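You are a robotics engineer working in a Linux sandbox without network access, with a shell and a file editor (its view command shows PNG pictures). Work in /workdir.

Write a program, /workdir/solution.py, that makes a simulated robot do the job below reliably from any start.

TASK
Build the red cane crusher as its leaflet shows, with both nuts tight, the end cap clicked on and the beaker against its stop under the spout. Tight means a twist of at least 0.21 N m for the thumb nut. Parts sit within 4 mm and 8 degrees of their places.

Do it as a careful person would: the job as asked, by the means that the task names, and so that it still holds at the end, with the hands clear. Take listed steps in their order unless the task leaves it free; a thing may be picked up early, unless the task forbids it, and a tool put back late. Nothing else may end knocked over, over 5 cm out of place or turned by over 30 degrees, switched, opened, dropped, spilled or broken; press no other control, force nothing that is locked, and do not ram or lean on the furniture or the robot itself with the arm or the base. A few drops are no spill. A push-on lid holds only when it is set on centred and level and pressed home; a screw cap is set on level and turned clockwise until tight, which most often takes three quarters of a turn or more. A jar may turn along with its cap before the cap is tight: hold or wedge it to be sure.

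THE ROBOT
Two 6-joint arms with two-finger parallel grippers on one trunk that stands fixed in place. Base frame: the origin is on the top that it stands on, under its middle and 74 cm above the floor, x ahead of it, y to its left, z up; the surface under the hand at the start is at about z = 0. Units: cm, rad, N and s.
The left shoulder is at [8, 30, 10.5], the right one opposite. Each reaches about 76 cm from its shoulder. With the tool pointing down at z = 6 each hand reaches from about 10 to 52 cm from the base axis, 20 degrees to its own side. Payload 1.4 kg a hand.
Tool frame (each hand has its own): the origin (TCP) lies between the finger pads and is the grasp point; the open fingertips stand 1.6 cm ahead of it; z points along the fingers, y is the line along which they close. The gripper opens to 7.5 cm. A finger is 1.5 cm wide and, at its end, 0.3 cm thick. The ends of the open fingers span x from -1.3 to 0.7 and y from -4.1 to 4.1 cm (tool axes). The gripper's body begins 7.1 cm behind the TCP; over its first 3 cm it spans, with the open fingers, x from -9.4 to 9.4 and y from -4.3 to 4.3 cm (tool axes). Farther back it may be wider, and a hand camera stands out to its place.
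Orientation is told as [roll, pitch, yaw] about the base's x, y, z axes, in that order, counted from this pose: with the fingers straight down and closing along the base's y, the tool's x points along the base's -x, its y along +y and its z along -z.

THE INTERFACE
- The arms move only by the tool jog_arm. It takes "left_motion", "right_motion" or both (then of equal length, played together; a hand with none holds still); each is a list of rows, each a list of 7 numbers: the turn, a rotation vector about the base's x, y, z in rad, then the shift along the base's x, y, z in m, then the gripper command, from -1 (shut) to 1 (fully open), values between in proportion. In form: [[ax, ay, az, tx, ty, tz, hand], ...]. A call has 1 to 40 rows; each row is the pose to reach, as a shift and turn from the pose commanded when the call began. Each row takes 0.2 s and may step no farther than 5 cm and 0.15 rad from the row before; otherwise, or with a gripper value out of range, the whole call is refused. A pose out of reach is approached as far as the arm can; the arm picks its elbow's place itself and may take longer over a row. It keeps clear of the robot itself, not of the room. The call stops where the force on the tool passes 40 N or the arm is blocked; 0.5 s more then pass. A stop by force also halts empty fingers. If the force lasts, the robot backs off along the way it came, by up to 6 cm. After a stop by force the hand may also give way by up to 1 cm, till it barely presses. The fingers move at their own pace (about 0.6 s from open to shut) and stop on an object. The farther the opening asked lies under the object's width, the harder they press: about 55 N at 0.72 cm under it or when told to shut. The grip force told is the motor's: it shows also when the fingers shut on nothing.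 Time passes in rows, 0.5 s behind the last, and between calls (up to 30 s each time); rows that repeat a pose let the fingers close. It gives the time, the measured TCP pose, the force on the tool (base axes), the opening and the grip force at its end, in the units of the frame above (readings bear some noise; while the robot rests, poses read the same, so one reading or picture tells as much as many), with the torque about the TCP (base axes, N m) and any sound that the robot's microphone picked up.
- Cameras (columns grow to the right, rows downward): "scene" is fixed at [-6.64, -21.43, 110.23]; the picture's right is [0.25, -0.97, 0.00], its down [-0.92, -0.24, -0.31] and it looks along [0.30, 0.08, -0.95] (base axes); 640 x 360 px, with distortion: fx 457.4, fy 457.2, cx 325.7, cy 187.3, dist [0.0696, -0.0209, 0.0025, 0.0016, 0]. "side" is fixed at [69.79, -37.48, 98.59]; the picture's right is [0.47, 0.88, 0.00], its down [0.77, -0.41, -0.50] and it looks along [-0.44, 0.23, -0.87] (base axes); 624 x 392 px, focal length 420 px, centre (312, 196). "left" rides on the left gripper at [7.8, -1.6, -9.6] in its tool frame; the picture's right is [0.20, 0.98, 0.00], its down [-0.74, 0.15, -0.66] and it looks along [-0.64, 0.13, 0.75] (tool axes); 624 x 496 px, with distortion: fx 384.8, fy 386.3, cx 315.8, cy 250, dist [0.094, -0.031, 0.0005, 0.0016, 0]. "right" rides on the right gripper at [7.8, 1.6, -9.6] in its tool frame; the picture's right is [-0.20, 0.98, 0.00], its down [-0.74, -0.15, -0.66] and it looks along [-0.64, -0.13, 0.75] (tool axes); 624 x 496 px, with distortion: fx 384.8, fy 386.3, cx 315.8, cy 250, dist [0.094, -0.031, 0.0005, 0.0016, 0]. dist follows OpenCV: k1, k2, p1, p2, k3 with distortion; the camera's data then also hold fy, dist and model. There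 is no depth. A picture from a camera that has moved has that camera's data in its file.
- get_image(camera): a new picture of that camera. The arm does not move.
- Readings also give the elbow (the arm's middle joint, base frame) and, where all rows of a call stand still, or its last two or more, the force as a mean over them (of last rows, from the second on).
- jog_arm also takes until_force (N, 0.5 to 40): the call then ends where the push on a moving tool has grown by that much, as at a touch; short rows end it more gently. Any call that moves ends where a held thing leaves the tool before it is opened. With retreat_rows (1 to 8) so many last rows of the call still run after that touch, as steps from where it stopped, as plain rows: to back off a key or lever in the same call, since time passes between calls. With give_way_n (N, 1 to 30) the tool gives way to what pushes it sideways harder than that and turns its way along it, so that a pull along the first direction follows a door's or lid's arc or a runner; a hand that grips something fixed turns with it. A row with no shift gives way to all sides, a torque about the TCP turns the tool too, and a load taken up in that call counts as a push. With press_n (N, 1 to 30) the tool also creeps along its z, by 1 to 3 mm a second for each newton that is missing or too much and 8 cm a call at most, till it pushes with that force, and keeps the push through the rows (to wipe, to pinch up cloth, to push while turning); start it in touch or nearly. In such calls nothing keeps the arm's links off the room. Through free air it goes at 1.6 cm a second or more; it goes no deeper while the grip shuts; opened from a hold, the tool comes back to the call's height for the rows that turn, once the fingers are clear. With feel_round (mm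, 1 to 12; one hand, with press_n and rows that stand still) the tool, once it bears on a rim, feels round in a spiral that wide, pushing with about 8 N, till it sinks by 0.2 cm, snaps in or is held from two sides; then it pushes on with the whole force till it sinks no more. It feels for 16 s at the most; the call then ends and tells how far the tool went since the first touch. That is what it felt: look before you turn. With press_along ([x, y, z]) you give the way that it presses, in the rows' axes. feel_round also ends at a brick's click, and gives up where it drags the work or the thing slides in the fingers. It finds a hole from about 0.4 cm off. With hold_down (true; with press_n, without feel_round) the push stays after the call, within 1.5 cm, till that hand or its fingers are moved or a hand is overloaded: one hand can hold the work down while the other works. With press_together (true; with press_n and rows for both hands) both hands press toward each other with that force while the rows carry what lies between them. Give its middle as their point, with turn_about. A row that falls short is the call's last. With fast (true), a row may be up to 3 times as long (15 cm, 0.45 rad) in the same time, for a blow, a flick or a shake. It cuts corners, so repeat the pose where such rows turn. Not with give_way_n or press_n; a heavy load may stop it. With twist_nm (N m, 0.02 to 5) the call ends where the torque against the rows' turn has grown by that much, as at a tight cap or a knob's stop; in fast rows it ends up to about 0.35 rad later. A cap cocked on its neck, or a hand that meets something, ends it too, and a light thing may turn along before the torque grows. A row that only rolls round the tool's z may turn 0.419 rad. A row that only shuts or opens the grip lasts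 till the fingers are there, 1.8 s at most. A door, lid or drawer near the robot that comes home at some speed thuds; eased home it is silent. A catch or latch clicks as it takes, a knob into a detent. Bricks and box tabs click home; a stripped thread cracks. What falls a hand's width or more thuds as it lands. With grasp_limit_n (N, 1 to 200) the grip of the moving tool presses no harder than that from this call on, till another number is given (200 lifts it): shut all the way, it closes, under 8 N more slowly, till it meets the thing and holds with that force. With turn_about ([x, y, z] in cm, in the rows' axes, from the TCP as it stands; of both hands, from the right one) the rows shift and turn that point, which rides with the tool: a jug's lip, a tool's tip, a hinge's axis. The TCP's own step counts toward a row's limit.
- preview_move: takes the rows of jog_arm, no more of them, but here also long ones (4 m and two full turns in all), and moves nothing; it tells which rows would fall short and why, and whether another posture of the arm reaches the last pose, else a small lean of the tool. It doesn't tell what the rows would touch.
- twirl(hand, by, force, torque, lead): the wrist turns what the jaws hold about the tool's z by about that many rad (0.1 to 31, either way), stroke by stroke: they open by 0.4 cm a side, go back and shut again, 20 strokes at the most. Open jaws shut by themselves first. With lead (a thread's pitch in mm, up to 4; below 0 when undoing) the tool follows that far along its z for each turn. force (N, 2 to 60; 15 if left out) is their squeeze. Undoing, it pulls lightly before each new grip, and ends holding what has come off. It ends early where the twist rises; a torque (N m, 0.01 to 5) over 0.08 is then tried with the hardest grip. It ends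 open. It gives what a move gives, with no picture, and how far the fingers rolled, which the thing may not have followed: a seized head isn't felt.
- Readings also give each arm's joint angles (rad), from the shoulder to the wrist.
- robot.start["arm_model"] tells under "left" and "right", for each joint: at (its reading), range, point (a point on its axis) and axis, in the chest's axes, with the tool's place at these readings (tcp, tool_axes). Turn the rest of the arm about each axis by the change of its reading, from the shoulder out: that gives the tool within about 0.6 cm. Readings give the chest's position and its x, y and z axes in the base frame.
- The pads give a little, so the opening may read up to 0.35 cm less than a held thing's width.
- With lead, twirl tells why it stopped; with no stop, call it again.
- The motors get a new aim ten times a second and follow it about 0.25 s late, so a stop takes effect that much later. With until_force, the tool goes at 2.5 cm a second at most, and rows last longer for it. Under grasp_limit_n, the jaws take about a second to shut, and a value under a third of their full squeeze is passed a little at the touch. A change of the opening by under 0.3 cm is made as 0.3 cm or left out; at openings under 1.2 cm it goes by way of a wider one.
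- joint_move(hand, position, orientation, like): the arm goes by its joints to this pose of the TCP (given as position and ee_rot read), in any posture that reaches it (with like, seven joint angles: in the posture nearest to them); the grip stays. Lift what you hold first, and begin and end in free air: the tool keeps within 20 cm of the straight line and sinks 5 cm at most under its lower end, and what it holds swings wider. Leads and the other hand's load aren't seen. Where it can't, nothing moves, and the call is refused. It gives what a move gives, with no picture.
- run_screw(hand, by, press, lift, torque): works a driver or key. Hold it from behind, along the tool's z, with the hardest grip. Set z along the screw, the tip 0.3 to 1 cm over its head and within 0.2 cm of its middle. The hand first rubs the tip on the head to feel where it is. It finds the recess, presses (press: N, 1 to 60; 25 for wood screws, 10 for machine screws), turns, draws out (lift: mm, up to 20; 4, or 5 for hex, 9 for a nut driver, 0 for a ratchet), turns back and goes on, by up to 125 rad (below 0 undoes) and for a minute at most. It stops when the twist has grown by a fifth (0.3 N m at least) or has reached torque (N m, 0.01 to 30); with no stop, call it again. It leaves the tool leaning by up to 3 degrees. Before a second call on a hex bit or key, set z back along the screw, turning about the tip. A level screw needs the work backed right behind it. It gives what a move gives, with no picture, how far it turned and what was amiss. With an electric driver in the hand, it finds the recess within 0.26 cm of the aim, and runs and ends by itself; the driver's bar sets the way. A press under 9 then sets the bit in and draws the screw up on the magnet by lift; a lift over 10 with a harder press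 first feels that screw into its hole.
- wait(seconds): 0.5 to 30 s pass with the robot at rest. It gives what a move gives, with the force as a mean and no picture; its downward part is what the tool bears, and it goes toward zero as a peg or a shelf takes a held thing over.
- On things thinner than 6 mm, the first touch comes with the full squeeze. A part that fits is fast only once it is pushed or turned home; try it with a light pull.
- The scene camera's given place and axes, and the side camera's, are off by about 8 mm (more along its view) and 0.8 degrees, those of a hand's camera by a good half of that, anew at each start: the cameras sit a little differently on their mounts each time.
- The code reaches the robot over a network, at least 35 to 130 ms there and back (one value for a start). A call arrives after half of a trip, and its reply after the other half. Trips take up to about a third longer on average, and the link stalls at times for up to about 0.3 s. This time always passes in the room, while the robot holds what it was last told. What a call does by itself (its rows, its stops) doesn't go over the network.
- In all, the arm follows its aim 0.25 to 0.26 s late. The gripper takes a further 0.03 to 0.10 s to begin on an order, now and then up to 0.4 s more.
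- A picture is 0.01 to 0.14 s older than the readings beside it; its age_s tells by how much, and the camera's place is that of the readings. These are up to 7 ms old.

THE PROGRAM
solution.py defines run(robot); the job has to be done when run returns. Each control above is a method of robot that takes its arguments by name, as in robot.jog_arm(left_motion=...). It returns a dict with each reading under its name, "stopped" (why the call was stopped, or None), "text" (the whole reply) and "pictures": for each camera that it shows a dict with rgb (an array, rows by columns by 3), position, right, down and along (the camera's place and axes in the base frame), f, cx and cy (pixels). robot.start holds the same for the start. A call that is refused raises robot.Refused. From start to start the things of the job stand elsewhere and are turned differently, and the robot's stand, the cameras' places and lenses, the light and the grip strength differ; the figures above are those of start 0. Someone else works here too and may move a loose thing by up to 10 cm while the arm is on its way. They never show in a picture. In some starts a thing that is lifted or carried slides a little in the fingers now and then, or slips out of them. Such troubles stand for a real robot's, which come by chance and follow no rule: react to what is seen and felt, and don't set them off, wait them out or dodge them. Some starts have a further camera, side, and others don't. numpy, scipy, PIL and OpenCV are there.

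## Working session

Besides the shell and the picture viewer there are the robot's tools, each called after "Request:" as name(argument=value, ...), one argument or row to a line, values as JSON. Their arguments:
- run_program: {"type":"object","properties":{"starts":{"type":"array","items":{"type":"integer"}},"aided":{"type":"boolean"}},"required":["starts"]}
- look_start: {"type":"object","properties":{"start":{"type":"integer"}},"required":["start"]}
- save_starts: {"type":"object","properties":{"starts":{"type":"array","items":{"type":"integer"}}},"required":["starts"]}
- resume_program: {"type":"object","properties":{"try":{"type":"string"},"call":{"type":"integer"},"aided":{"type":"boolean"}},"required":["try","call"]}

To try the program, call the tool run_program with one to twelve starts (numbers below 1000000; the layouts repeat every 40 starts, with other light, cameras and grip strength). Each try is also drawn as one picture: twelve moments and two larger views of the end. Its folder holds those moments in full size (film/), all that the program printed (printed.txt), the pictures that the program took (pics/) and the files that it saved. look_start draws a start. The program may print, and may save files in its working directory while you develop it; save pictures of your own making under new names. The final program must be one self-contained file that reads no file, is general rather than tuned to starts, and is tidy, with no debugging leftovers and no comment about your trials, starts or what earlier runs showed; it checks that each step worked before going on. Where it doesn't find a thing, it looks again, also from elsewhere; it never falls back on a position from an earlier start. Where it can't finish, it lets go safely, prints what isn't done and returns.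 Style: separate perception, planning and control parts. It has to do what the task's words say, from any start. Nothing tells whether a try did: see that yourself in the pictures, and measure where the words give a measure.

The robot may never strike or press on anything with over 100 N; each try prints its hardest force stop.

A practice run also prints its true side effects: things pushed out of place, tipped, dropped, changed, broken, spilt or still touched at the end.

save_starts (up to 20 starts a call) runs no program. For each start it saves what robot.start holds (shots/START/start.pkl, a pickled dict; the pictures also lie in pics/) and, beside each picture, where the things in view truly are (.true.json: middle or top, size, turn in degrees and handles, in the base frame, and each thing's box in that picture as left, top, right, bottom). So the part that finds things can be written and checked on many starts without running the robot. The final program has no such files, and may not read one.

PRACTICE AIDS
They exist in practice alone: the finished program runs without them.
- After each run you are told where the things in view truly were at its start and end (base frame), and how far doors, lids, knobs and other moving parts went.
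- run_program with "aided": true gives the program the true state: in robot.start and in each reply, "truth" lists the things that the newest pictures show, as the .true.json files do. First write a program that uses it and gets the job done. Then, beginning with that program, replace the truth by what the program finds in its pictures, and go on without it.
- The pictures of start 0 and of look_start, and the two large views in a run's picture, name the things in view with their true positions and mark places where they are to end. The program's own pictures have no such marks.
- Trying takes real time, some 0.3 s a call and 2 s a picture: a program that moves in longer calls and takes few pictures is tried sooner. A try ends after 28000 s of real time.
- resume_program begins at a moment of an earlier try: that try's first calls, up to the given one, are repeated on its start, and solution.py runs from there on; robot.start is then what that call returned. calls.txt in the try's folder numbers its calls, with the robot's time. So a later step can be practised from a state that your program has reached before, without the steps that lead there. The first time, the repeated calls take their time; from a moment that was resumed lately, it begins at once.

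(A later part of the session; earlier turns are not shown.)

```bash
cd /workdir; cat src/k_work.py
```

```text
class Worker(Scout):
    """Takes parts up and sets them down, guided by the hands' cameras. `tried` is the hand that last set about such a
    thing, with its posture."""
    tried = None

    def sighted(self, part, picture, span, lying):
        """Corrects the pose of a part, lying or in the air, by a fresh picture. Tells whether that shows it."""
        fit, frame = find_nearby(part, picture, self.scene.screens([part]), span, lying)
        moved = carry(frame.at, part.kind.shape.middle) - part.middle()
        log("sighted", part.kind.name, moved, fit)
        if fit > np.interp(norm(moved), (0.4, 0.9), (0.12, 0.42)):
            part.frame = frame
        return part.frame is frame

    def close_on(self, leg, alone=True):
        """Shuts a hand on a part in a leg's hold. Unless it is `alone`, the other arm has to stay where it is."""
        part, hand, drive = leg.part, leg.hand, self.drive
        grasp = part.frame.world() @ leg.hold
        self.tried = hand, self.arms[hand].joints_for(grasp)
        opening, back = self.approach(hand, part, leg.grip, grasp)
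        self.go(hand, self.arms[hand].joints_for(shifted(grasp, back)), opening, alone)
        for share, span in ((0.3, 1.0), (0.0, 0.3)):
            before = part.frame.world()
            if not (self.sighted(part, self.picture(hand), span, alone) or part.seat or not alone):
                raise Missed(f"the {part.kind.name} is not where it was")
            grasp = follows(part.kind, before, part.frame.world(), leg.grip.point) @ grasp
            drive.reach(hand, shifted(grasp, share * back))
            if share and drive.force(hand) > 16:
                raise Trouble(f"the hand meets something on its way to the {part.kind.name}")
        log("at grasp", step_between(drive.tool(hand), grasp)[3:])
        if self.pinch(hand, part, leg.grip) > 0.2 and leg.grip.past:
            drive.fingers(hand, max(opening, drive.opening(hand) + 0.5))
            axis = part.frame.world()[:3, 2]
            drive.reach(hand, shifted(grasp, -0.25 * axis * np.sign(axis @ grasp[:3, 2])))
            self.pinch(hand, part, leg.grip)

    def take(self, leg, alone=True):
        self.close_on(leg, alone)
        self.take_over(leg.hand, leg.part, leg.grip)

    def pick(self, leg):
        shift = way_off(self.scene, leg.part) if leg.drag is None else leg.drag
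        try:
            self.take(leg)
        except Missed:
            self.withdraw(leg.hand)
            self.forget(leg.part)
            raise
        self.drive.load[leg.hand] = leg.part.kind.mass
        self.drive.reach(leg.hand, shifted(self.drive.tool(leg.hand), shift))

    def hand_over(self, leg):
        """Passes a held part to the other hand, which takes it in a leg's hold."""
        drive, part, taker, giver = self.drive, leg.part, leg.hand, OTHER[leg.hand]
        self.check_hold(giver)
        holds = {giver: inverse(self.in_tool(giver)), taker: leg.hold}
        spaces = {hand: Space(self.arms[hand], self.riding(hand), self.scene.solids()) for hand in HANDS}
        self.go(giver, self.arms[giver].joints_for(meeting_pose(spaces, holds, self.rng) @ holds[giver]))
        self.check_hold(giver)
        at, riding = drive.tool(giver) @ self.in_tool(giver), self.held.pop(giver).frame
        part.loosen(at)
        self.scene.parts.append(part)
        try:
            self.take(leg, False)
        except Trouble:
            with contextlib.suppress(Trouble):
                self.withdraw(taker)
            self.scene.parts.remove(part)
            part.frame, self.held[giver] = riding, part
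            raise
        drive.load[taker] = part.kind.mass
        drive.relax(giver)
        drive.fingers(giver, FULL_OPENING)
        drive.reach(giver, drive.tool(giver) @ pose(-5 * Z))
        self.park(giver)

    def check_hold(self, hand, least=0.14):
        """Finds the held part's pose in the fingers; returns the picture that told it."""
        part = self.held[hand]
        if not self.holds(hand):
            raise Trouble(f"the {part.kind.name} has slipped from the fingers")
        picture = self.picture(hand)
        if find_in_hand(part, [picture], self.arms[hand].mount()) < least:
            raise Trouble(f"the {part.kind.name} has shifted in the fingers")
        return picture

    def put(self, hand, rests):
        """Sets the held part down on the table, in the first of the rests that the hand can take it to."""
        drive, arm, kind = self.drive, self.arms[hand], self.held[hand].kind
        self.check_hold(hand, -1.0)
        turns = {0: np.arange(0, 360, 5), 1: np.zeros(1), 12: np.arange(15, 360, 30)}[kind.fold] * DEG
        for let_go, lying in rests:
            with contextlib.suppress(Trouble):
                at = best_pose(arm, self.scene.solids(), self.in_tool(hand), drive.opening(hand) + 0.9,
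                               let_go @ spin(turns), (0.1 * Z, 2.5 * Z))
                break
        else:
            raise Trouble(f"no place to set the {kind.name} down")
        tool = at @ inverse(self.in_tool(hand))
        self.tried = hand, arm.joints_for(tool)
        self.go(hand, arm.joints_for(shifted(tool, 2.5 * Z)))
        drive.reach(hand, shifted(tool, -0.25 * Z), 3.0)
        log("put", step_between(tool, drive.tool(hand))[3:])
        part = self.let_go(hand, 1.4)
        drive.play(hand, [drive.wish[hand]] * 4)
        part.frame.at = lying @ inverse(let_go) @ at if kind.fold else lying
        self.withdraw(hand)
        if not np.allclose(let_go, lying):
            self.forget(part)

    def put_aside(self, hand):
        part = self.held[hand]
        self.put(hand, itertools.chain(rests_for(self.scene, part), topples_for(self.scene, part, self.rng)))


class Fitting:
    """Brings the part that a hand holds into its seat, while the other hand's camera watches."""

    def __init__(self, worker, hand, seat):
        self.worker, self.hand, self.seat = worker, hand, seat
        self.drive, self.scene, self.arm, self.part = worker.drive, worker.scene, worker.arms[hand], worker.held[hand]
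        self.out = self.scene.base.frame.at[:3, :3] @ seat.out
        self.seated, self.watched = None, False
        self.places = (np.array([(x, 0, 0) for x, _ in STUDS]) if seat.kind is PLATE
                       else 0.7 * heading(np.arange(4) * np.pi / 2))

    def mesh_turn(self, at):
        """The least turn with which a gear in a pose meshes with the gear on the long shaft."""
        mate = next((part for part in self.scene.parts if part.kind is GEAR and part.seat
                     and part.seat.shaft is ROLL_SEATS[0]), None)
        if mate is None or self.seat.kind is not GEAR:
            return 0.0
        between = np.arctan2(*(at[:3, 3] - mate.middle())[1::-1])
        return wrap(2 * between - yaw_of(mate.frame.world()) - yaw_of(at) + np.pi / 12, np.pi / 6)

    def posture(self, distance):
        return self.arm.joints_for(shifted(self.seated, distance * self.out))

    def arrive(self):
        """Takes the part to where it waits before the first gate, and the other camera to a view of it."""
        worker, hand, seat = self.worker, self.hand, self.seat
        worker.check_hold(hand)
        turns = np.zeros(1) if seat.kind.fold == 1 else np.arange(96) * np.pi / 48
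        poses = self.scene.base.frame.at @ pose(seat.place) @ spin(turns)
        poses = poses @ spin(np.array([self.mesh_turn(at) for at in poses]))
        at = best_pose(self.arm, self.scene.solids(), worker.in_tool(hand), self.drive.opening(hand), poses,
                       way_in(self.scene, seat))
        self.seated = at @ inverse(worker.in_tool(hand))
        worker.tried = hand, self.posture(seat.gates[0])
        waiting = np.array([self.posture(seat.gates[0] + more) for more in (0.8, 1.1, 1.4, 1.7)])
        merits = worker.space(hand).clearance(waiting, 0.8) + 0.02 * np.arange(4) * (self.arm.room(waiting) > 0.04)
        worker.go(hand, waiting[merits.argmax()])
        self.watch(at)

    def watch(self, at):
        worker, hand, other, seat = self.worker, self.hand, OTHER[self.hand], self.seat
        postures = [self.drive.joints(hand), self.posture(seat.gates[0] / 2), self.posture(seat.drop)]
        middles, radii = (np.concatenate(each) for each in zip(*[worker.balls(hand, q) for q in postures]))
        space = Space(worker.arms[other], hand_balls(other, FULL_OPENING), self.scene.solids(), (middles, radii))
        points = np.concatenate([carry(at, self.places) + (gate + more) * self.out
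                                 for gate, more in ((seat.gates[0], 0.8), (seat.gates[0], 0.0), (seat.gates[-1], 0.0))])
        eye = carry(self.drive.tool(hand), self.arm.mount()[:3, 3])
        for q in side_views(space, self.drive.lenses[other], self.drive.balls(hand), points, eye, self.scene.screens(),
                            self.drive.joints(other), worker.rng):
            with contextlib.suppress(Trouble):
                if travel_between(q, self.drive.joints(other)) > 0.02:
                    worker.go(other, q, FULL_OPENING, tidy=False)
                self.watched = True
                return
        worker.make_room(hand, postures)

    def measure(self, gate):
        """Finds in fresh pictures the tool's pose, as the arm's model has it, in which the part is seated. Tells how
        far the hindmost of the part's places has still to go."""
        part, seat, base = self.part, self.seat, self.scene.base
        pictures = [self.worker.check_hold(self.hand)]
        if self.watched:
            pictures.append(self.worker.picture(OTHER[self.hand]))
        modelled, found = pictures[0].frame.at, find_crusher(self.scene, pictures, part)
        if found[base][0] < 0.3:
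            raise Trouble("the crusher is not where it was")
        if self.watched and found[part][0] < 0.55:
            find_in_hand(part, pictures, self.arm.mount(), self.scene.screens())
            find_crusher(self.scene, pictures, part)
        into_model = modelled @ inverse(pictures[0].frame.at)
        goal = base.frame.at @ pose(seat.place)
        if seat.shaft and gate == seat.gates[0]:
            top = carry(self.scene.fitted(seat.shaft).frame.world(), (seat.place[2] + gate - seat.shaft.place[2]) * Z)
            goal = shifted(goal, (top - goal[:3, 3]) * [1, 1, 0])
        log("off", (at := inverse(goal) @ part.frame.world())[:3, 3], "tilt", at[:2, 2] / DEG, "yaw", yaw_of(at) / DEG)
        move = follows(part.kind, part.frame.world(), goal, (0, 0, 0))
        move = turn_about(goal[:3, 3], rot_about(Z, self.mesh_turn(move @ part.frame.world()))) @ move
        self.seated = into_model @ move @ inverse(into_model) @ self.drive.tool(self.hand)
        places = carry(part.frame.world(), self.places)
        log("to go", (places - carry(move, places)) @ self.out)
        return np.max((places - carry(move, places)) @ self.out)

    def offset(self):
        """How far the part has still to go along its way, and its shift across the way."""
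        origin = self.worker.in_tool(self.hand)[:3, 3]
        offset = carry(self.drive.tool(self.hand), origin) - carry(self.seated, origin)
        return offset @ self.out, offset - (offset @ self.out) * self.out

    def slide(self, distance):
        """Moves the part on to a distance from its seat, a short way at a time, till something stops it."""
        while True:
            aim = max(distance, self.offset()[0] - 1.8)
            self.drive.reach(self.hand, shifted(self.seated, aim * self.out), 3.5)
            log("slide", aim, *self.offset(), self.drive.readings[self.hand + "_ft_force"])
            if aim == distance or self.offset()[0] > aim + 1.0:
                return

    def run_up(self, gate):
        """The distance from the seat at which the hand best sets out for a gate."""
        distances = gate + np.array((0.3, 0.6, 0.9, 1.2) if gate == self.seat.gates[0] else (0.3, 0.6))
        postures = np.array([self.posture(distance) for distance in distances])
        space = Space(self.arm, hand_balls(self.hand, self.drive.opening(self.hand)), self.scene.solids())
        merits = space.clearance(postures, 0.2) + 0.05 * distances * (self.arm.room(postures) > 0.02)
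        return distances[merits.argmax()]

    def peck(self, gate, distance, aside):
        """Draws the part back from a gate and moves it on to a distance from its seat, shifted aside."""
        drive, hand = self.drive, self.hand
        up = drive.line(hand, shifted(self.seated, aside + self.run_up(gate) * self.out), step=0.7)
        down = drive.line(hand, shifted(self.seated, aside + distance * self.out), self.arm.tool(up[-1]), 0.5)
        drive.play(hand, [*up, up[-1], *down])

    def enter(self, gate):
        """Gets the part past one of its seat's gates. After a miss it aims anew, and then a little round about."""
        drive, hand, seat, aside = self.drive, self.hand, self.seat, np.zeros(3)
        low = max(gate - 0.7, seat.drop - 0.2)
        if gate != seat.gates[0]:
            self.slide(gate + 0.5)
        for misses in range(7):
            if misses or gate == seat.gates[0] or seat.kind in (GEAR, PLATE):
                self.measure(gate)
            if misses:
                self.peck(gate, gate + 0.3, 0 * Z)
                aside = 0.15 * (misses > 1) * np.cross(heading(2.5 * misses), self.out) - 0.7 * self.offset()[1]
            self.peck(gate, low, aside)
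            if gate - 0.35 <= self.offset()[0] < gate - 0.05:
                drive.reach(hand, shifted(self.seated, aside + (low - 0.35) * self.out), 2.5)
            log("peck", gate, *self.offset(), drive.readings[hand + "_ft_force"], drive.opening(hand))
            if self.offset()[0] < gate - 0.35:
                plain = (self.watched and not misses and norm(self.offset()[1]) < 0.35
                         and (seat.kind, gate) != (PLATE, seat.gates[-1]))
                if plain or self.measure(gate) < gate - 0.15 and norm(self.offset()[1]) < 0.6:
                    return
            drive.reach(hand, shifted(drive.tool(hand), max(gate + 0.4 - self.offset()[0], 0.2) * self.out), 3.5)
        raise Trouble(f"the {seat.kind.name} does not go in")

    def insert(self):
        """Brings the part into its seat and lets it go. If it does not go in, it is drawn back."""
        worker, seat = self.worker, self.seat
        self.arrive()
        self.drive.sounds.clear()
        try:
            for gate in seat.gates:
                self.enter(gate)
            self.slide(seat.drop - 0.25)
            if seat.kind is CAP and not self.drive.snapped():
                self.press()
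            elif seat.kind is PLATE:
                self.settle()
            elif seat.kind in ROLLS and self.offset()[0] > 0.5:
                raise Trouble(f"the {seat.kind.name} does not sink into its bush")
        except Trouble as trouble:
            log("  in fitting:", trouble)
            if worker.holds(self.hand):
                self.drive.push[self.hand] = np.zeros(3)
                self.drive.reach(self.hand, shifted(self.seated, (seat.gates[0] + 0.8) * self.out), 3.5)
                raise
        worker.let_go(self.hand).sit(seat, self.scene.base)
        worker.withdraw(self.hand)

    def settle(self):
        """Lifts the plate and lowers it again, a few times at most, while it hangs on the studs above the sleeves."""
        for misses in range(4):
            if self.measure(0.0) < 0.42:
                return
            self.peck(0.8, 1.1, 0 * Z)
            self.peck(0.8, -0.25, 0.1 * (misses > 0) * heading(2.5 * misses) - 0.7 * self.offset()[1])
            log("settle", *self.offset(), self.drive.readings[self.hand + "_ft_force"])

    def press(self):
        """Pushes the part home, harder and harder, till it snaps, the arm is at its limit or the fingers slip."""
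        drive, hand = self.drive, self.hand
        for force in range(6, 52, 3):
            before = self.offset()[0]
            drive.push[hand] = -force * self.out
            stopped = drive.play(hand, [self.posture(0.0)] * 3)
            log("press", force, *self.offset(), drive.readings[hand + "_ft_force"], drive.sounds)
            if drive.snapped():
                return
            if stopped or self.offset()[0] < before - 0.8 or norm(self.offset()[1]) > 0.6 + 0.03 * force:
                break
        raise Trouble(f"the {self.seat.kind.name} does not snap on")


class Screwing:
    """Turns a thumb nut down its stud, stroke by stroke, with a leaning hand."""
    OPEN, TWIST = 4.1, 0.42

    def __init__(self, worker, nut):
        self.worker, self.drive, self.scene, self.nut = worker, worker.drive, worker.scene, nut
        self.at = self.scene.base.frame.at @ pose((*nut.seat.place[:2], PLATE_TOP + 0.2))
        solids = self.scene.solids([nut])
        plans = {hand: longest_stroke(Space(worker.arms[hand], hand_balls(hand, self.OPEN), solids), self.at)
                 for hand in HANDS}
        self.hand = min(plans, key=lambda hand: plans[hand][0])
        self.tools = plans[self.hand][1]
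        if self.tools is None:
            raise Trouble("no hand can turn the thumb nut")
        self.arm = worker.arms[self.hand]
        log("stroke", self.hand, 7.5 * (len(self.tools) - 1), np.arccos(-self.tools[0][2, 2]) / DEG, plans[self.hand][0])

    def sight(self):
        """Finds the nut's height over the plate, and sets the stroke about the nut as the hand's camera sees it."""
        picture = self.worker.picture(self.hand)
        modelled, self.nut.frame.cov = picture.frame.at, doubt(np.array([0.5, 0.5, 1]) * DEG, (0.03, 0.03, 0.3))
        find_crusher(self.scene, [picture])
        at = modelled @ inverse(picture.frame.at) @ self.scene.base.frame.at
        shift = carry(at, (*self.nut.seat.place[:2], PLATE_TOP + 0.2)) - self.at[:3, 3]
        self.at, self.tools = shifted(self.at, shift), shifted(self.tools, shift)
        log("nut", shift, self.nut.frame.at[2, 3] - PLATE_TOP)
        return self.nut.frame.at[2, 3] - PLATE_TOP

    def arrive(self):
        worker, grasp = self.worker, self.tools[len(self.tools) // 2]
        worker.tried = self.hand, self.arm.joints_for(grasp)
        worker.make_room(self.hand, self.arm.joints_for(self.tools))
        back = worker.approach(self.hand, self.nut, NUT.grips[0], grasp)[1]
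        worker.go(self.hand, self.arm.joints_for(shifted(grasp, back)), self.OPEN)
        self.sight()
        self.drive.reach(self.hand, self.tools[len(self.tools) // 2])
        self.swing_back()

    def postures(self, step):
        """The stroke's postures, a step of turn apart."""
        turns = -np.arange(0, (len(self.tools) - 1) * np.pi / 24, step)
        return self.arm.joints_for(turn_about(self.at[:3, 3], rot_about(Z, turns)) @ self.tools[0])

    def swing_back(self):
        """Opens the fingers and takes them back to the stroke's start."""
        self.drive.relax(self.hand)
        self.drive.fingers(self.hand, self.OPEN)
        postures = self.postures(7.5 * DEG)
        self.drive.play(self.hand, postures[travel_between(postures, self.drive.joints(self.hand)).argmin()::-1])

    def grip(self):
        self.drive.fingers(self.hand, 2.0)
        if not 2.4 < self.drive.opening(self.hand) < 3.2:
            self.drive.fingers(self.hand, self.OPEN)
            raise Trouble("the fingers did not get the thumb nut")

    def twist(self):
        return self.drive.readings[f"{self.hand}_moment"][2]

    def run_down(self):
        """Turns the nut till it bears on the plate. Returns the twist that the arm reads when the nut runs free."""
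        free, height, turned, stops = [0.05], self.sight(), 0.0, 0
        for _ in range(90):
            self.grip()
            stopped = self.drive.play(self.hand, self.postures((6 if height > 0.25 else 3) * DEG), twist_nm=0.25)
            free += [self.twist()] * (not stopped)
            self.swing_back()
            turned, stops = turned + len(self.tools) * np.pi / 24, stops + 1 if stopped else 0
            if stopped or turned > 2.5 * np.pi:
                before, height, turned = height, self.sight(), 0.0
                if stopped and height < (0.1 if stops < 3 else 0.33):
                    return np.median(free)
                if not stopped and height > max(before - 0.04, 0.3):
                    break
        if height > THREAD - 0.15:
            self.nut.loosen(self.nut.frame.world())
        raise Trouble("the thumb nut does not run down its stud")

    def tighten(self):
        self.arrive()
        wanted = self.run_down() + self.TWIST
        for _ in range(4):
            self.grip()
            for posture in self.postures(2 * DEG):
                if self.drive.play(self.hand, [posture] * 2) or self.twist() > wanted:
                    break
            twist = self.twist()
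            log("twist", twist, wanted)
            self.drive.relax(self.hand)
            self.drive.fingers(self.hand, self.OPEN)
            if twist > wanted:
                self.nut.frame.at, self.nut.frame.cov = pose((*self.nut.seat.place[:2], PLATE_TOP)), doubt(0.01, 0.03)
                return
            self.swing_back()
        raise Trouble("the thumb nut does not get tight")
```

```bash
cd /workdir; cat src/j_scout.py; sed -n 1,110p src/f_find.py
```

```text
def cells(xs, ys, z=2.0):
    """Points over a part of the table, but for the robot's feet."""
    points = Chart(xs, ys, 3.0).points(z).reshape(-1, 3)
    return points[np.min([norm(points[:, :2] - foot) for foot in ((0, 0), (6, 30), (6, -30))], 0) > 6]


class Scout(Hands):
    """Looks round with the hands' cameras till it knows where everything is."""

    def look(self, hand, *wishes, tries=300):
        """Takes pictures for wishes, each told as points, number of views, distances and earlier pictures."""
        if hand in self.held:
            return []
        space, lens, screens, pictures = self.space(hand), self.drive.lenses[hand], self.scene.screens(), []
        views = [q for points, count, distances, earlier in wishes
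                 for q in plan_views(space, lens, points, count, distances, self.rng, screens, earlier, tries)]
        for q in in_short_order(self.drive.joints(hand), views):
            with contextlib.suppress(Trouble):
                self.go(hand, q, FULL_OPENING)
                pictures.append(self.picture(hand))
        return pictures

    def survey(self):
        """Calibrates the arms and finds the base, the fixtures and the parts."""
        for hand in HANDS:
            across = heading(np.pi / 2 - SIDE[hand] * self.drive.joints(hand)[0])
            self.drive.reach(hand, nudged(self.drive.tool(hand), np.r_[-0.45 * across, -2, 0, 13]), 10.0)
        pictures, scene = [], self.scene
        for turn in range(3):
            try:
                self.sweep(pictures, ("right", "left") if turn % 2 == 0 else ("left", "right"))
                calibration = self.calibrate(pictures)
                break
            except SETBACKS:
                if turn == 2:
                    raise
        find_fixtures(scene, pictures, calibration.points[calibration.sure])
        self.unseen, spots = [], find_plain_parts(scene, pictures, *self.table())
        level = [part for part in scene.parts if part.kind is not GEAR and abs(part.frame.at[2, 2]) > 0.9999]
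        for part in level:
            part.frame.at = grounded(scene, part.kind, part.frame.at, 0.6)
        calibration.anchor([scene.base] + level, (6, 5, 4, 4, 4, 3, 3, 3, 2.5, 2, 1.6))
        self.examine(spots, pictures)
        if scene.missing():
            self.search(*self.table(), pictures)

    def sweep(self, pictures, order):
        """Adds pictures from high up, by each hand in turn, of the base, the leaflet and that hand's side."""
        self.park(order[1])
        pictures += self.look(order[0], (cells((18, 42), (-25, 36), 8.0), 4, (36, 55), ()))
        x, y = find_tray(pictures)[:2, 3]
        leaflet = np.array([(50 + z / 2, y + along, z) for along in range(-4, 30, 5) for z in (3, 10, 17, 24)])
        for hand in order:
            count, side = (14, (y - 2, y + 61)) if hand == "left" else (11, (y - 56, y + 12))
            self.park(OTHER[hand])
            pictures += self.look(hand, (cells((x - 7, x + 7), (y - 8, y + 8), 8.0), 4, (24, 48), ()),
                                  (leaflet, 4, (26, 55), ()), (cells((5, 57), side), count, (26, 48), pictures),
                                  tries=500)

    def calibrate(self, pictures):
        calibration = Calibration(self.arms, pictures)
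        for picture in pictures:
            postures = {picture.hand: self.arms[picture.hand].true_joints(picture.read), OTHER[picture.hand]: PARK}
            picture.place_robot([self.arms[h].balls(q, hand_balls(h, FULL_OPENING)) for h, q in postures.items()])
        base = Part(BASE, Frame(find_base(pictures), None))
        calibration.anchor([base], (20, 10, 5, 3, 3, 3, 3, 3, 3, 2.5, 2.5, 2))
        self.scene.base, self.scene.wood = base, wood_hues(pictures)
        for picture in pictures:
            picture.frame.cov = None
        return calibration

    def beware(self, spots=None):
        """Keeps the hands over whatever may stand unseen, anywhere or at the given spots."""
        tall = ({*ROLLS} & {*self.scene.missing()} if spots is None
                else any(sign == "thick" and kinds_at(self.scene, sign, spot) for sign, spot in spots))
        self.floor = 15.0 if tall else 8.0

    def close_views(self, spot, pictures, count):
        """Adds to the pictures till so many show a spot from near by; returns those that do."""
        screens, near = self.scene.screens(), self.floor + 8
        points = spot + np.r_[2.5 * heading(np.arange(5) * 2 * np.pi / 5), [Z]]

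        def good():
            return [picture for picture in pictures if norm(picture.eye() - spot) < near + 12
                    and picture.shows(points, 15).mean() > 0.8
                    and unhidden(points, picture.eye(), screens).mean() > 0.6]

        for hand, enough in zip(sorted(HANDS, key=lambda h: -SIDE[h] * spot[1]), (count, 2)):
            if len(good()) < enough:
                if norm(self.drive.balls(OTHER[hand])[0] - spot).min() < 25:
                    self.park(OTHER[hand])
                pictures += self.look(hand, (points, count - len(good()), (near, near + 10), good()), tries=150)
        return good()

    def inspect(self, spot, kinds, pictures, count=3):
        """Finds out from close views which of the kinds lies at a spot."""
        views = self.close_views(spot, pictures, count)
        views += [each for each in best_views(pictures, spot, 2.0, 3, self.scene.screens()) if each not in views]
        match = identify(self.scene, views, spot, kinds, True)
        if match.fit < 0.85:
            match = max(match, identify(self.scene, views, spot, kinds, False))
        log("inspect", spot, len(pictures), len(views), match.part and match.part.kind.name, match.evidence, match.fit)
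        return match

    def examine(self, spots, pictures, most=20):
        """Inspects spots at which missing parts may lie; the doubtful ones last and twice."""
        scene, tried, doubtful = self.scene, [], []
        for sign, spot in spots:
            self.beware(spots)
            kinds = [kind for kind in kinds_at(scene, sign, spot)
                     if all(norm(spot - at) > 1.6 or kind not in those for at, those in tried)]
            if kinds and len(tried) < most:
                tried.append((spot, kinds))
                match = self.inspect(spot, kinds, pictures)
                if match.fit > 0.55:
                    little, much = (130, 175) if match.part.kind.shape.size > 4 else (60, 145)
                    loose = 0.86 if by_a_foot(match.part.middle()) else 0.7
                    if not (accept(scene, match, 0.86, little) or accept(scene, match, loose, much)):
                        doubtful.append(match)
        for match in sorted(doubtful, reverse=True):
            if has_room(scene, match.part) and not by_a_foot(match.part.middle()):
                kinds = [kind for kind in scene.missing() if match.part.kind.signs[0] in kind.signs]
                match = self.inspect(match.part.middle(), kinds, pictures, 5)
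                if not accept(scene, match, 0.68, 60):
                    accept(scene, match, 0.55, 200)
        self.floor = 0.0

    def search(self, xs, ys, pictures, on_crusher=False):
        """Looks over a zone afresh for the missing parts."""
        self.beware()
        points = cells(xs, ys)
        for hand in HANDS:
            mine = points[SIDE[hand] * (points[:, 1] - self.scene.base.frame.at[1, 3] / 2) > -4]
            if len(mine) > len(points) / 4:
                self.park(OTHER[hand])
                pictures += self.look(hand, (mine, min(4 + len(mine) // 40, 12), (25, 42), pictures))
        self.examine(find_plain_parts(self.scene, pictures, xs, ys, on_crusher), pictures)

    def retrieve(self, needed):
        """Seeks a lost part where it was last known and round there; a kind that is needed, all over the table."""
        scene, pictures = self.scene, []
        if self.last_seen:
            (kind, (x, y, _)), self.last_seen = self.last_seen, None
            self.examine([(kind.signs[0], np.r_[x, y, scene.ground(np.r_[x, y, 0]) + 1.2])], pictures)
            if kind in scene.missing():
                self.search((max(x - 15, 0), x + 15), (y - 15, y + 15), pictures, True)
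            if kind in scene.missing():
                self.search(*self.table(), pictures, True)
        elif not scene.loose(needed):
            self.search(*self.table(), pictures, True)

    def view(self, thing, distances, count=2):
        """Fresh pictures of a thing, by the nearer hand if it is free."""
        middle, pictures = thing.middle(), []
        points = middle + 1.15 * (carry(thing.frame.world(), thing.kind.corners[::3]) - middle)
        for hand in sorted(HANDS, key=lambda each: -SIDE[each] * middle[1]):
            if len(pictures) < count and hand not in self.held:
                self.park(OTHER[hand])
                pictures += self.look(hand, (points, count, distances, ()), tries=150)
        return pictures

    def check_base(self):
        """Looks whether the base stands where it did, and finds it if it does not."""
        base, before = self.scene.base, self.scene.base.frame.at
        pictures = self.view(base, (30, 45))
        if pictures and find_crusher(self.scene, pictures)[base][0] < 0.42:
            base.frame.at = before
            find_base_again(self.scene, self.view(base, (38, 52), 5))

    def table(self):
        """The spans of x and y in which parts may lie."""
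        return (3, 60), self.scene.base.frame.at[1, 3] + np.array([-58, 62])
# ======================================================================================================================
# Perception: finding things on the table
# ======================================================================================================================

TINTS = ("red", "brass", "grey", "black", "odd", "pale", "ribbed", "plumb")


def ramp(values, low, high):
    return np.clip((values - low) / (high - low), 0, 1)


def disc(radius):
    return cv2.getStructuringElement(cv2.MORPH_ELLIPSE, (2 * int(round(radius)) + 1,) * 2)


class Chart:
    """A grid over a part of the table."""

    def __init__(self, xs, ys, pitch):
        self.low, self.pitch = np.array([xs[0], ys[0]], float), pitch
        axes = [np.arange(*span, pitch) for span in (xs, ys)]
        self.places = lattice(*axes).reshape(len(axes[0]), -1, 2)

    def points(self, z):
        return np.dstack([self.places, np.full(self.places.shape[:2], z)])

    def read(self, values, points):
        cells = (np.reshape(points, (-1, np.shape(points)[-1]))[:, :2] - self.low) / self.pitch
        return ndimage.map_coordinates(values, cells.T, order=1, mode="nearest").reshape(np.shape(points)[:-1])

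    def peaks(self, values, least, apart):
        """Places and values of the peaks, the highest first."""
        top = (values >= cv2.dilate(values, disc(apart / self.pitch))) & (values > least)
        order = np.argsort(-values[top])
        return list(zip(self.places[top][order], values[top][order]))


def wood_hues(pictures):
    """For each hand, the warmth and the reddishness of the table's wood in its pictures."""
    points, found = Chart((10, 44), (-50, 60), 1.5).points(0.5).reshape(-1, 3), {}
    for picture in pictures:
        pixels = picture.project(points[picture.shows(points)])[0]
        if len(pixels):
            found.setdefault(picture.hand, []).append(sample(picture.hues(), pixels[None])[0, :, :2])
    return tuple(tuple(np.median(np.concatenate(found.get(hand) or found[OTHER[hand]]), 0)) for hand in HANDS)


@functools.lru_cache(10)
def tints_of(picture, wood):
    """How much (0 to 255) each pixel has of each of the tints, and last whether it is clear of the robot."""
    warmth, red, light = cv2.split(picture.hues() - np.float32([*wood[HANDS.index(picture.hand)], 0]))
    small = np.clip(cv2.resize(light, None, fx=0.25, fy=0.25) * 45, 0, 255).astype(np.uint8)
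    shade = cv2.resize(cv2.medianBlur(small, 31), tuple(picture.size)) / np.float32(45) - light
    ridges = picture.ridges()[BORDER:-BORDER, BORDER:-BORDER]
    down = -picture.frame.world()[2, :3]
    away = (np.dstack(np.meshgrid(*map(np.arange, picture.size))) - picture.centre) * down[2] - picture.focal * down[:2]
    angle = 2 * np.arctan2(away[..., 1], away[..., 0], dtype=np.float32)
    plumb = cv2.dilate(-ridges[..., 0] * np.cos(angle) - ridges[..., 1] * np.sin(angle), disc(2))
    ribs = cv2.magnitude(*cv2.split(cv2.blur(ridges, (17, 17))))
    tints = [ramp(red, 0.17, 0.32), ramp(-red, 0.07, 0.22), ramp(-warmth, 0.17, 0.33),
             ramp(shade, 0.1, 0.45) * ramp(-warmth, 0.05, 0.22), ramp(cv2.magnitude(warmth, 1.5 * red), 0.18, 0.3),
             ramp(-warmth, -0.12, 0.18), ramp(ribs, 0.25, 0.5), ramp(plumb, 0.3, 0.9), np.ones_like(red)]
    clear = picture.clear_of_robot()
    return np.array([(tint * clear).astype(np.uint8) for tint in tints])


def cover(kind, wood, at, picture, reach=0, step=2):
    """For each shift in a picture, by how much a part's silhouette takes in more of its tint than the ring round it
    does, weighed like an edge of the ring's length. A roll's ribs count too."""
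    hulls = [picture.project(carry(at, corners))[0] / step for corners in kind.hulls]
    low = np.concatenate(hulls).min(0) - 8 / step
    size = np.minimum(np.concatenate(hulls).max(0) + 8 / step - low, 400).astype(int) + 1
    inside = np.zeros(size[::-1], np.uint8)
    for pixels in hulls:
        cv2.fillConvexPoly(inside, cv2.convexHull(np.int32(8 * (pixels - low))), 1, shift=3)
    ring = cv2.dilate(inside, disc(6 / step)) - cv2.dilate(inside, disc(1 / step))
    *tints, clear = (cv2.warpAffine(tints_of(picture, wood)[k], np.c_[np.eye(2) / step, reach - low], size + 2 * reach)
                     for k in [TINTS.index(tint) for tint in kind.signs[:2]] + [-1])
    own, area, near, rim = (cv2.matchTemplate(layer, zone, cv2.TM_CCORR) / 255
                            for zone in (inside, ring) for layer in (np.max(tints, 0), clear))
    ribs, weight = Outline(picture, RIBS, Frame(at, None)).scores(reach, step) if kind in ROLLS else (0, 0)
    return (own / (area + 5) - near / (rim + 5)) * rim * np.float32(step ** 2 / 25) + ribs - np.float32(0.15 * weight)


def overview(pictures, wood, chart, levels, screens=(), asides=0.0):
    """The mean tints that the pictures show at the chart's points on each level, and how well these are seen. Where a
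    level's aside is not zero, a tint has to show so far to the left and to the right of a point."""
    sums = np.zeros((len(levels), *chart.places.shape[:2], len(TINTS) + 1), np.float32)
    for picture in pictures:
        eye = picture.eye()
        for level_sums, (z, aside) in zip(sums, np.broadcast(levels, asides)):
            rays = chart.points(z) - eye
            near = rays @ picture.frame.world()[:3, 2] > 0.65 * norm(rays)
            rays = rays[near]
            pixels = picture.project([eye + rays + step * unit(np.cross(rays, Z)) for step in {-aside, aside}])[0]
            weights = np.all((pixels > 2) & (pixels < picture.size - 3), (0, 2)) * np.minimum(1, 34 / norm(rays)) ** 2.5
            weights *= ramp(-unit(rays)[:, 2], 0.2, 0.6)
            weights[weights > 0] *= unhidden(eye + rays[weights > 0], eye, screens)
            columns, rows = np.clip(np.round(pixels).astype(int), 0, picture.size - 1).T
            level_sums[near] += tints_of(picture, wood)[:, rows, columns].min(-1).T * (weights[:, None] / 255)
    return dict(zip(TINTS, np.moveaxis(sums[..., :-1] / (sums[..., -1:] + 0.03), -1, 0))), sums[..., -1]


def find_rectangle(chart, values, half, angles, xs, ys, band=2.0):
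    """The best fit, and its pose, of a rectangle whose values are higher than those round it, with its middle within
    the given spans."""
    count = int((np.hypot(*half) + band) / chart.pitch)
    offsets, best = lattice(*[np.arange(-count, count + 1) * chart.pitch] * 2), (-1.0, None)
    allowed = np.all((chart.places > (xs[0], ys[0])) & (chart.places < (xs[1], ys[1])), -1)
    for angle in angles:
```

```bash
cd /workdir; cat src/d_sight.py
```

```text
# ======================================================================================================================
# Perception: matching shapes with pictures
# ======================================================================================================================

BORDER = 50


def doubt(turn, shift):
    """A covariance of a pose from the spreads of its turn and of its shift."""
    return np.diag(np.r_[np.ones(3) * turn, np.ones(3) * shift] ** 2)


@dataclass(eq=False)
class Frame:
    """An uncertain pose, told in its parent's frame."""
    at: np.ndarray
    cov: np.ndarray
    parent: object = None

    def world(self):
        return self.parent.world() @ self.at if self.parent else self.at

    def chain(self):
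        return [self] + (self.parent.chain() if self.parent else [])


def sample(image, pixels):
    flat = pixels.reshape(len(pixels), -1, 2).astype(np.float32)
    values = cv2.remap(image, flat, None, cv2.INTER_LINEAR, borderMode=cv2.BORDER_REPLICATE)
    return values.reshape(pixels.shape[:-1] + image.shape[2:])


class Picture:
    """A picture with its lens, its camera's frame and the balls of the robot that may hide things in it."""

    def __init__(self, shot, hand, read, frame, robot_balls):
        self.rgb, self.hand, self.read, self.frame = shot["rgb"], hand, read, frame
        self.place_robot(robot_balls)
        self.focal = np.array([shot["f"], shot.get("fy", shot["f"])])
        self.centre = np.array([shot["cx"], shot["cy"]])
        self.dist = np.array(shot.get("dist", np.zeros(5)), float)
        self.size = np.array(self.rgb.shape[1::-1])

    def place_robot(self, balls):
        """Keeps the balls of the robot's pieces, each as middles and radii, in the camera's frame."""
        middles, radii = (np.concatenate(column) for column in zip(*balls))
        self.robot_balls = carry(inverse(self.frame.world()), middles), radii

    def eye(self):
        return self.frame.world()[:3, 3]

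    def project(self, points):
        """Pixels and depths of points."""
        local = carry(inverse(self.frame.world()), np.reshape(points, (-1, 3))).reshape(np.shape(points))
        x, y = np.moveaxis(np.clip(local[..., :2] / np.maximum(local[..., 2:], 0.5), -1.4, 1.4), -1, 0)
        k1, k2, p1, p2, k3 = self.dist
        r2 = x * x + y * y
        gain = 1 + r2 * (k1 + r2 * (k2 + r2 * k3))
        bent = np.stack([x * gain + 2 * p1 * x * y + p2 * (r2 + 2 * x * x),
                         y * gain + 2 * p2 * x * y + p1 * (r2 + 2 * y * y)], -1)
        return bent * self.focal + self.centre, local[..., 2]

    def slopes(self, pixels):
        """x / z and y / z in the camera's frame for pixels."""
        lens = np.array([[self.focal[0], 0, self.centre[0]], [0, self.focal[1], self.centre[1]], [0, 0, 1]])
        return cv2.undistortPoints(np.array(pixels, float).reshape(-1, 1, 2), lens, self.dist)[:, 0]

    def faces(self, point, size=0.0):
        """Whether a ball may lie in the picture."""
        pixel, depth = self.project(point)
        return 3 < depth < 75 and np.all(np.abs(pixel - self.size / 2) < self.size / 2 + size * self.focal / depth)

    def shows(self, points, border=4, pad=0.18):
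        """Which points lie in the picture and not behind the robot."""
        pixels, depth = self.project(points)
        seen = (depth > 3) & np.all((pixels > border) & (pixels < self.size - 1 - border), -1)
        if seen.any():
            balls, radii = self.robot_balls[0], self.robot_balls[1] + pad
            rays = carry(inverse(self.frame.world()), points[seen])
            near = in_the_way(balls, radii, rays) & (norm(balls) > radii + 2.3)
            along = unit(rays) @ balls[near].T
            seen[seen] = ~np.any((dot(balls[near], balls[near]) - along ** 2 < radii[near] ** 2) & (along > 0)
                                 & (along < norm(rays, True)), 1)
        return seen

    def clear_of_robot(self, pad=5):
        """A mask of the pixels that do not show the robot."""
        mask = np.full(self.rgb.shape[:2], 255, np.uint8)
        middles, radii = self.robot_balls
        (pixels, depths), ranges = self.project(carry(self.frame.world(), middles)), norm(middles)
        for k in np.flatnonzero((depths > 0.55 * ranges) & (ranges > radii + 2.5)):
            size = self.focal[0] * radii[k] * ranges[k] / depths[k] ** 2
            cv2.circle(mask, pixels[k].astype(int), int(size + pad), 0, -1)
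        return mask

    @functools.lru_cache(10)
    def tones(self):
        """Log brightness and two log colour ratios, smoothed."""
        mix = np.array([[0.3, 0.5, 0.2], [1.3, -1.3, 0.0], [0.45, 0.45, -0.9]], np.float32)
        return cv2.GaussianBlur(cv2.transform(cv2.log(self.rgb + np.float32(22)), mix), (0, 0), 0.8)

    @functools.lru_cache(10)
    def ridges(self):
        """Each pixel's edge as a vector at twice its angle, of a length that levels off at one; with a border."""
        gx, gy = (cv2.Scharr(self.tones(), cv2.CV_32F, d, 1 - d, scale=1 / 32) for d in (1, 0))
        xx, yy, xy = (cv2.GaussianBlur(cv2.transform(a * b, np.ones((1, 3))), (0, 0), 0.7)
                      for a, b in ((gx, gx), (gy, gy), (gx, gy)))
        floor = max(0.022 ** 2, 3 * float(np.percentile((xx + yy)[::4, ::4], 30)))
        scale = floor + 0.6 * (xx + yy) + 0.6 * cv2.GaussianBlur(xx + yy, (0, 0), 2.5)
        return cv2.copyMakeBorder(cv2.merge([(xx - yy) / scale, 2 * xy / scale]), *[BORDER] * 4, cv2.BORDER_CONSTANT)

    def hues(self):
        """Warmth, reddishness and log brightness."""
        mix = np.array([[1, 0, -1], [1, -2, 1], [0.3, 0.5, 0.2]], np.float32)
        return cv2.transform(cv2.log(cv2.GaussianBlur(self.rgb, (0, 0), 1.0) + np.float32(12)), mix)


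def in_the_way(middles, radii, rays):
    """Which balls may meet any of the rays; all are told from the eye."""
    sight = rays.mean(0)
    share = np.clip(middles @ sight / (sight @ sight), 0, 1)
    return norm(middles - share[:, None] * sight) < radii + norm(rays - sight).max()


def unhidden(points, eye, solids):
    """Which points no solid hides from the eye."""
    seen, rays = np.ones(len(points), bool), points - eye
    if len(points) and len(solids):
        middles, halves = np.array([s.at[:3, 3] for s in solids]), np.array([s.half for s in solids])
        for solid in itertools.compress(solids, in_the_way(middles - eye, norm(halves), rays)):
            enter, leave = solid.span(eye, rays)
            seen &= ~((enter < leave - 1e-6) & (enter < 1) & (leave > 0))
    return seen


class Outline:
    """The edges of a shape that a picture should show."""

    def __init__(self, picture, shape, frame, screens=()):
        self.picture, self.frame = picture, frame
        at = frame.world()
        eye = carry(inverse(at), picture.eye())
        rows = shape.edges(eye)
        stride = max(1, int(2.5 * norm(eye - shape.middle) / picture.focal[0] / shape.pitch))
        rows = rows[::stride]
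        rows = rows[unhidden(rows[:, :3] + 0.025 * rows[:, 6:9], eye, shape.fine)]
        whole = len(rows)
        points = carry(at, rows[:, :3] + 0.025 * rows[:, 6:9])
        seen = picture.shows(points)
        seen[seen] = unhidden(points[seen], picture.eye(), screens)
        self.rows, self.share = rows[seen], seen.sum() / max(whole, 1)
        self.rows[:, 9] *= stride

    def take_in(self, others):
        """Adds the edges of outlines whose frames ride on this one's."""
        self.rows = np.concatenate([self.rows] + [Shape.placed(other.rows, other.frame.at) for other in others])
        return self

    def lay(self):
        """Points, pixels, normals in the picture and weights of the edge samples, as the frames stand now."""
        at = self.frame.world()
        points = carry(at, self.rows[:, :3])
        pixels, _ = self.picture.project(points)
        along = (self.picture.project(points + 0.01 * self.rows[:, 3:6] @ at[:3, :3].T)[0] - pixels) / 0.01
        weights = np.minimum(1.0, norm(along) * self.rows[:, 9] / 4)
        return points, pixels, unit(along)[:, ::-1] * [1, -1], weights

    def distinct(self):
        """The share of the edges that do not fall on each other in the picture."""
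        _, pixels, _, weights = self.lay()
        return min(len(np.unique(pixels // 4, axis=0)) / (weights.sum() + 1), 1.0)

    def scores(self, reach=0, step=1):
        """The summed edge response for each shift in the picture, on a square of `reach` steps, and the weight."""
        _, pixels, normals, weights = self.lay()
        if not len(pixels):
            return np.zeros((2 * reach + 1,) * 2, np.float32), 0.0
        twice = (np.c_[normals[:, 0] ** 2 - normals[:, 1] ** 2, 2 * normals.prod(1)] * weights[:, None])
        if not reach:
            return np.sum(sample(self.picture.ridges(), pixels[None] + BORDER)[0] * twice, keepdims=True), weights.sum()
        span = 2 * reach * step + 1
        windows = np.lib.stride_tricks.sliding_window_view(self.picture.ridges(), (span, span), (0, 1))
        columns, rows = np.round(np.clip(pixels, 0, self.picture.size - 1)).astype(int).T + BORDER - reach * step
        found = windows[..., ::step, ::step][rows, columns]
        return np.einsum("nkab,nk->ab", found, twice.astype(np.float32)), weights.sum()

    def misses(self, reach):
        """Points, normals and weights of the samples, with how many pixels off the nearest good edge lies. Beyond a
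        reach of 3 pixels the outline is matched as a whole."""
        points, pixels, normals, weights = self.lay()
        if reach > 3:
            shifts = lattice(*[np.arange(-reach, reach + 1)] * 2)[:, ::-1]
            scores, weight = self.scores(reach)
            merit = cv2.GaussianBlur(scores, (0, 0), 0.7).ravel() * (1 - 0.15 * dot(shifts, shifts) / reach ** 2)
            trust = np.clip(merit.max() / (weight + 2), 0, 1)
            return points, normals, weights * trust, normals @ shifts[merit.argmax()]
        steps = np.arange(-reach - 1.0, reach + 1.25, 0.5)
        line = pixels[:, None] + steps[:, None] * normals[:, None]
        aside = 1.2 * normals[:, None, ::-1] * [1, -1]
        tones = sum(sample(self.picture.tones(), line + k * aside) for k in (-1, 0, 1)) / 3
        slope, steps = norm(tones[:, 2:] - tones[:, :-2]), steps[1:-1]
        peak = (slope[:, 1:-1] >= slope[:, :-2]) & (slope[:, 1:-1] > slope[:, 2:])
        merit = peak * np.sqrt(slope[:, 1:-1]) * np.exp(-0.8 * (steps[1:-1] / reach) ** 2)
        row, k = np.arange(len(points)), merit.argmax(1) + 1
        before, top, after = (slope[row, k + d] for d in (-1, 0, 1))
        miss = steps[k] + 0.25 * (after - before) / np.maximum(2 * top - before - after, 1e-6)
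        return points, normals, weights * peak.any(1) * top ** 2 / (top ** 2 + 0.025 ** 2), np.clip(miss, -9, 9)

    def pulls(self, points, normals):
        """For each frame on which the samples depend, how its step moves them along their normals (pixels)."""
        camera = self.picture.frame.world()
        local = carry(inverse(camera), points)
        rate = np.c_[normals, -dot(normals, local[:, :2]) / local[:, 2]] * self.picture.focal[0] / local[:, 2:]
        rate = rate @ camera[:3, :3].T
        mine, cameras = self.frame.chain(), self.picture.frame.chain()
        for frame in mine + cameras:
            sign = (frame in mine) - (frame in cameras)
            if sign:
                axes = frame.parent.world()[:3, :3] if frame.parent else np.eye(3)
                yield frame, sign * np.c_[np.cross(points - frame.world()[:3, 3], rate) @ axes, rate @ axes]


def agreement(outlines):
    """How well outlines lie on edges, from about 0 to 1, and how much edge there is to tell by."""
    total, weight = np.sum([(0.0, 0.0)] + [(s[0, 0], w) for s, w in (o.scores() for o in outlines)], 0)
    return total / (weight + 2), weight


def edge_terms(outlines, frames, reach):
    """For all edge samples: how each step of the frames moves them, their weights and their misses."""
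    terms = []
    for outline in outlines:
        points, normals, weights, misses = outline.misses(reach)
        rates = np.zeros((len(points), len(frames), 6), np.float32)
        for frame, pull in outline.pulls(points, normals):
            if frame in frames:
                rates[:, frames.index(frame)] = pull
        terms.append((rates.reshape(len(points), -1), weights / (1 + weights.sum() / 150), misses))
    return (np.concatenate(column) for column in zip(*terms))


def settle(outlines, priors=None, reaches=(3, 2.5, 2, 1.6, 1.6), keep=True):
    """Moves the frames so that the outlines lie on edges. With `keep`, what was learnt goes into their covariances."""
    outlines = [o for o in outlines if len(o.rows) > 3]
    frames = list(dict.fromkeys(f for o in outlines for f in o.frame.chain() + o.picture.frame.chain()))
    frames = [f for f in frames if f.cov is not None]
    if not frames:
        return
    priors = {f: (priors or {}).get(f, f.at) for f in frames}
    stiffness = block_diag(*[np.linalg.inv(f.cov) for f in frames])
    for reach in reaches:
        rates, weights, misses = edge_terms(outlines, frames, reach)
        back = stiffness @ np.concatenate([step_between(f.at, priors[f]) for f in frames])
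        step = np.zeros(len(back))
        for width in (0.6, 0.4, 0.3):
            trusted = rates.T * (weights / (1 + ((misses - rates @ step) / (width * reach)) ** 2) ** 1.5)
            knowledge = stiffness + trusted @ rates
            step = np.linalg.solve(knowledge, back + trusted @ misses)
        for frame, move in zip(frames, step.reshape(-1, 6)):
            frame.at = nudged(frame.at, move)
    if keep:
        cov = np.linalg.inv(knowledge).reshape(len(frames), 6, len(frames), 6)
        for k, frame in enumerate(frames):
            frame.cov = cov[k, :, k]


def seek(shape, at, pictures, shifts, screens=(), bonus=None):
    """The shift of a pose at which a shape's edges best meet the pictures': (evidence, shifted pose). `bonus` gives
    further scores for the shifts in a picture."""
    middle, frame, total = carry(at, shape.middle), Frame(at, None), np.zeros(len(shifts))
    for picture in pictures:
        pixels = picture.project(np.r_[[middle], middle + shifts])[0]
        offsets = pixels[1:] - pixels[0]
        step = 1 if np.abs(offsets).max() < 14 else 2
        reach = int(min(np.abs(offsets).max() + 2, BORDER) / step)
        scores, weight = Outline(picture, shape, frame, screens).scores(reach, step)
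        scores = (cv2.dilate(scores, None) + scores) / 2 + (bonus(at, picture, reach, step) if bonus else 0)
        total += sample(scores, (offsets / step + reach)[None])[0] - 0.2 * weight
    return total.max(), shifted(at, shifts[total.argmax()])


def refine(shape, at, pictures, screens, cov, reaches=(3, 2.5, 2)):
    """A shape's frame settled on pictures, with the weight of its edges and their agreement. The cameras give way as
    far as they are in doubt, and are put back."""
    frame = Frame(at, cov)
    priors = {each: each.at for each in [frame] + [picture.frame for picture in pictures]}
    for part in (reaches[:2], reaches[2:]):
        outlines = [Outline(picture, shape, frame, screens) for picture in pictures]
        settle(outlines, priors, part, keep=False)
    fit, weight = agreement(outlines)
    for picture in pictures:
        picture.frame.at = priors[picture.frame]
    return weight, fit, frame
```

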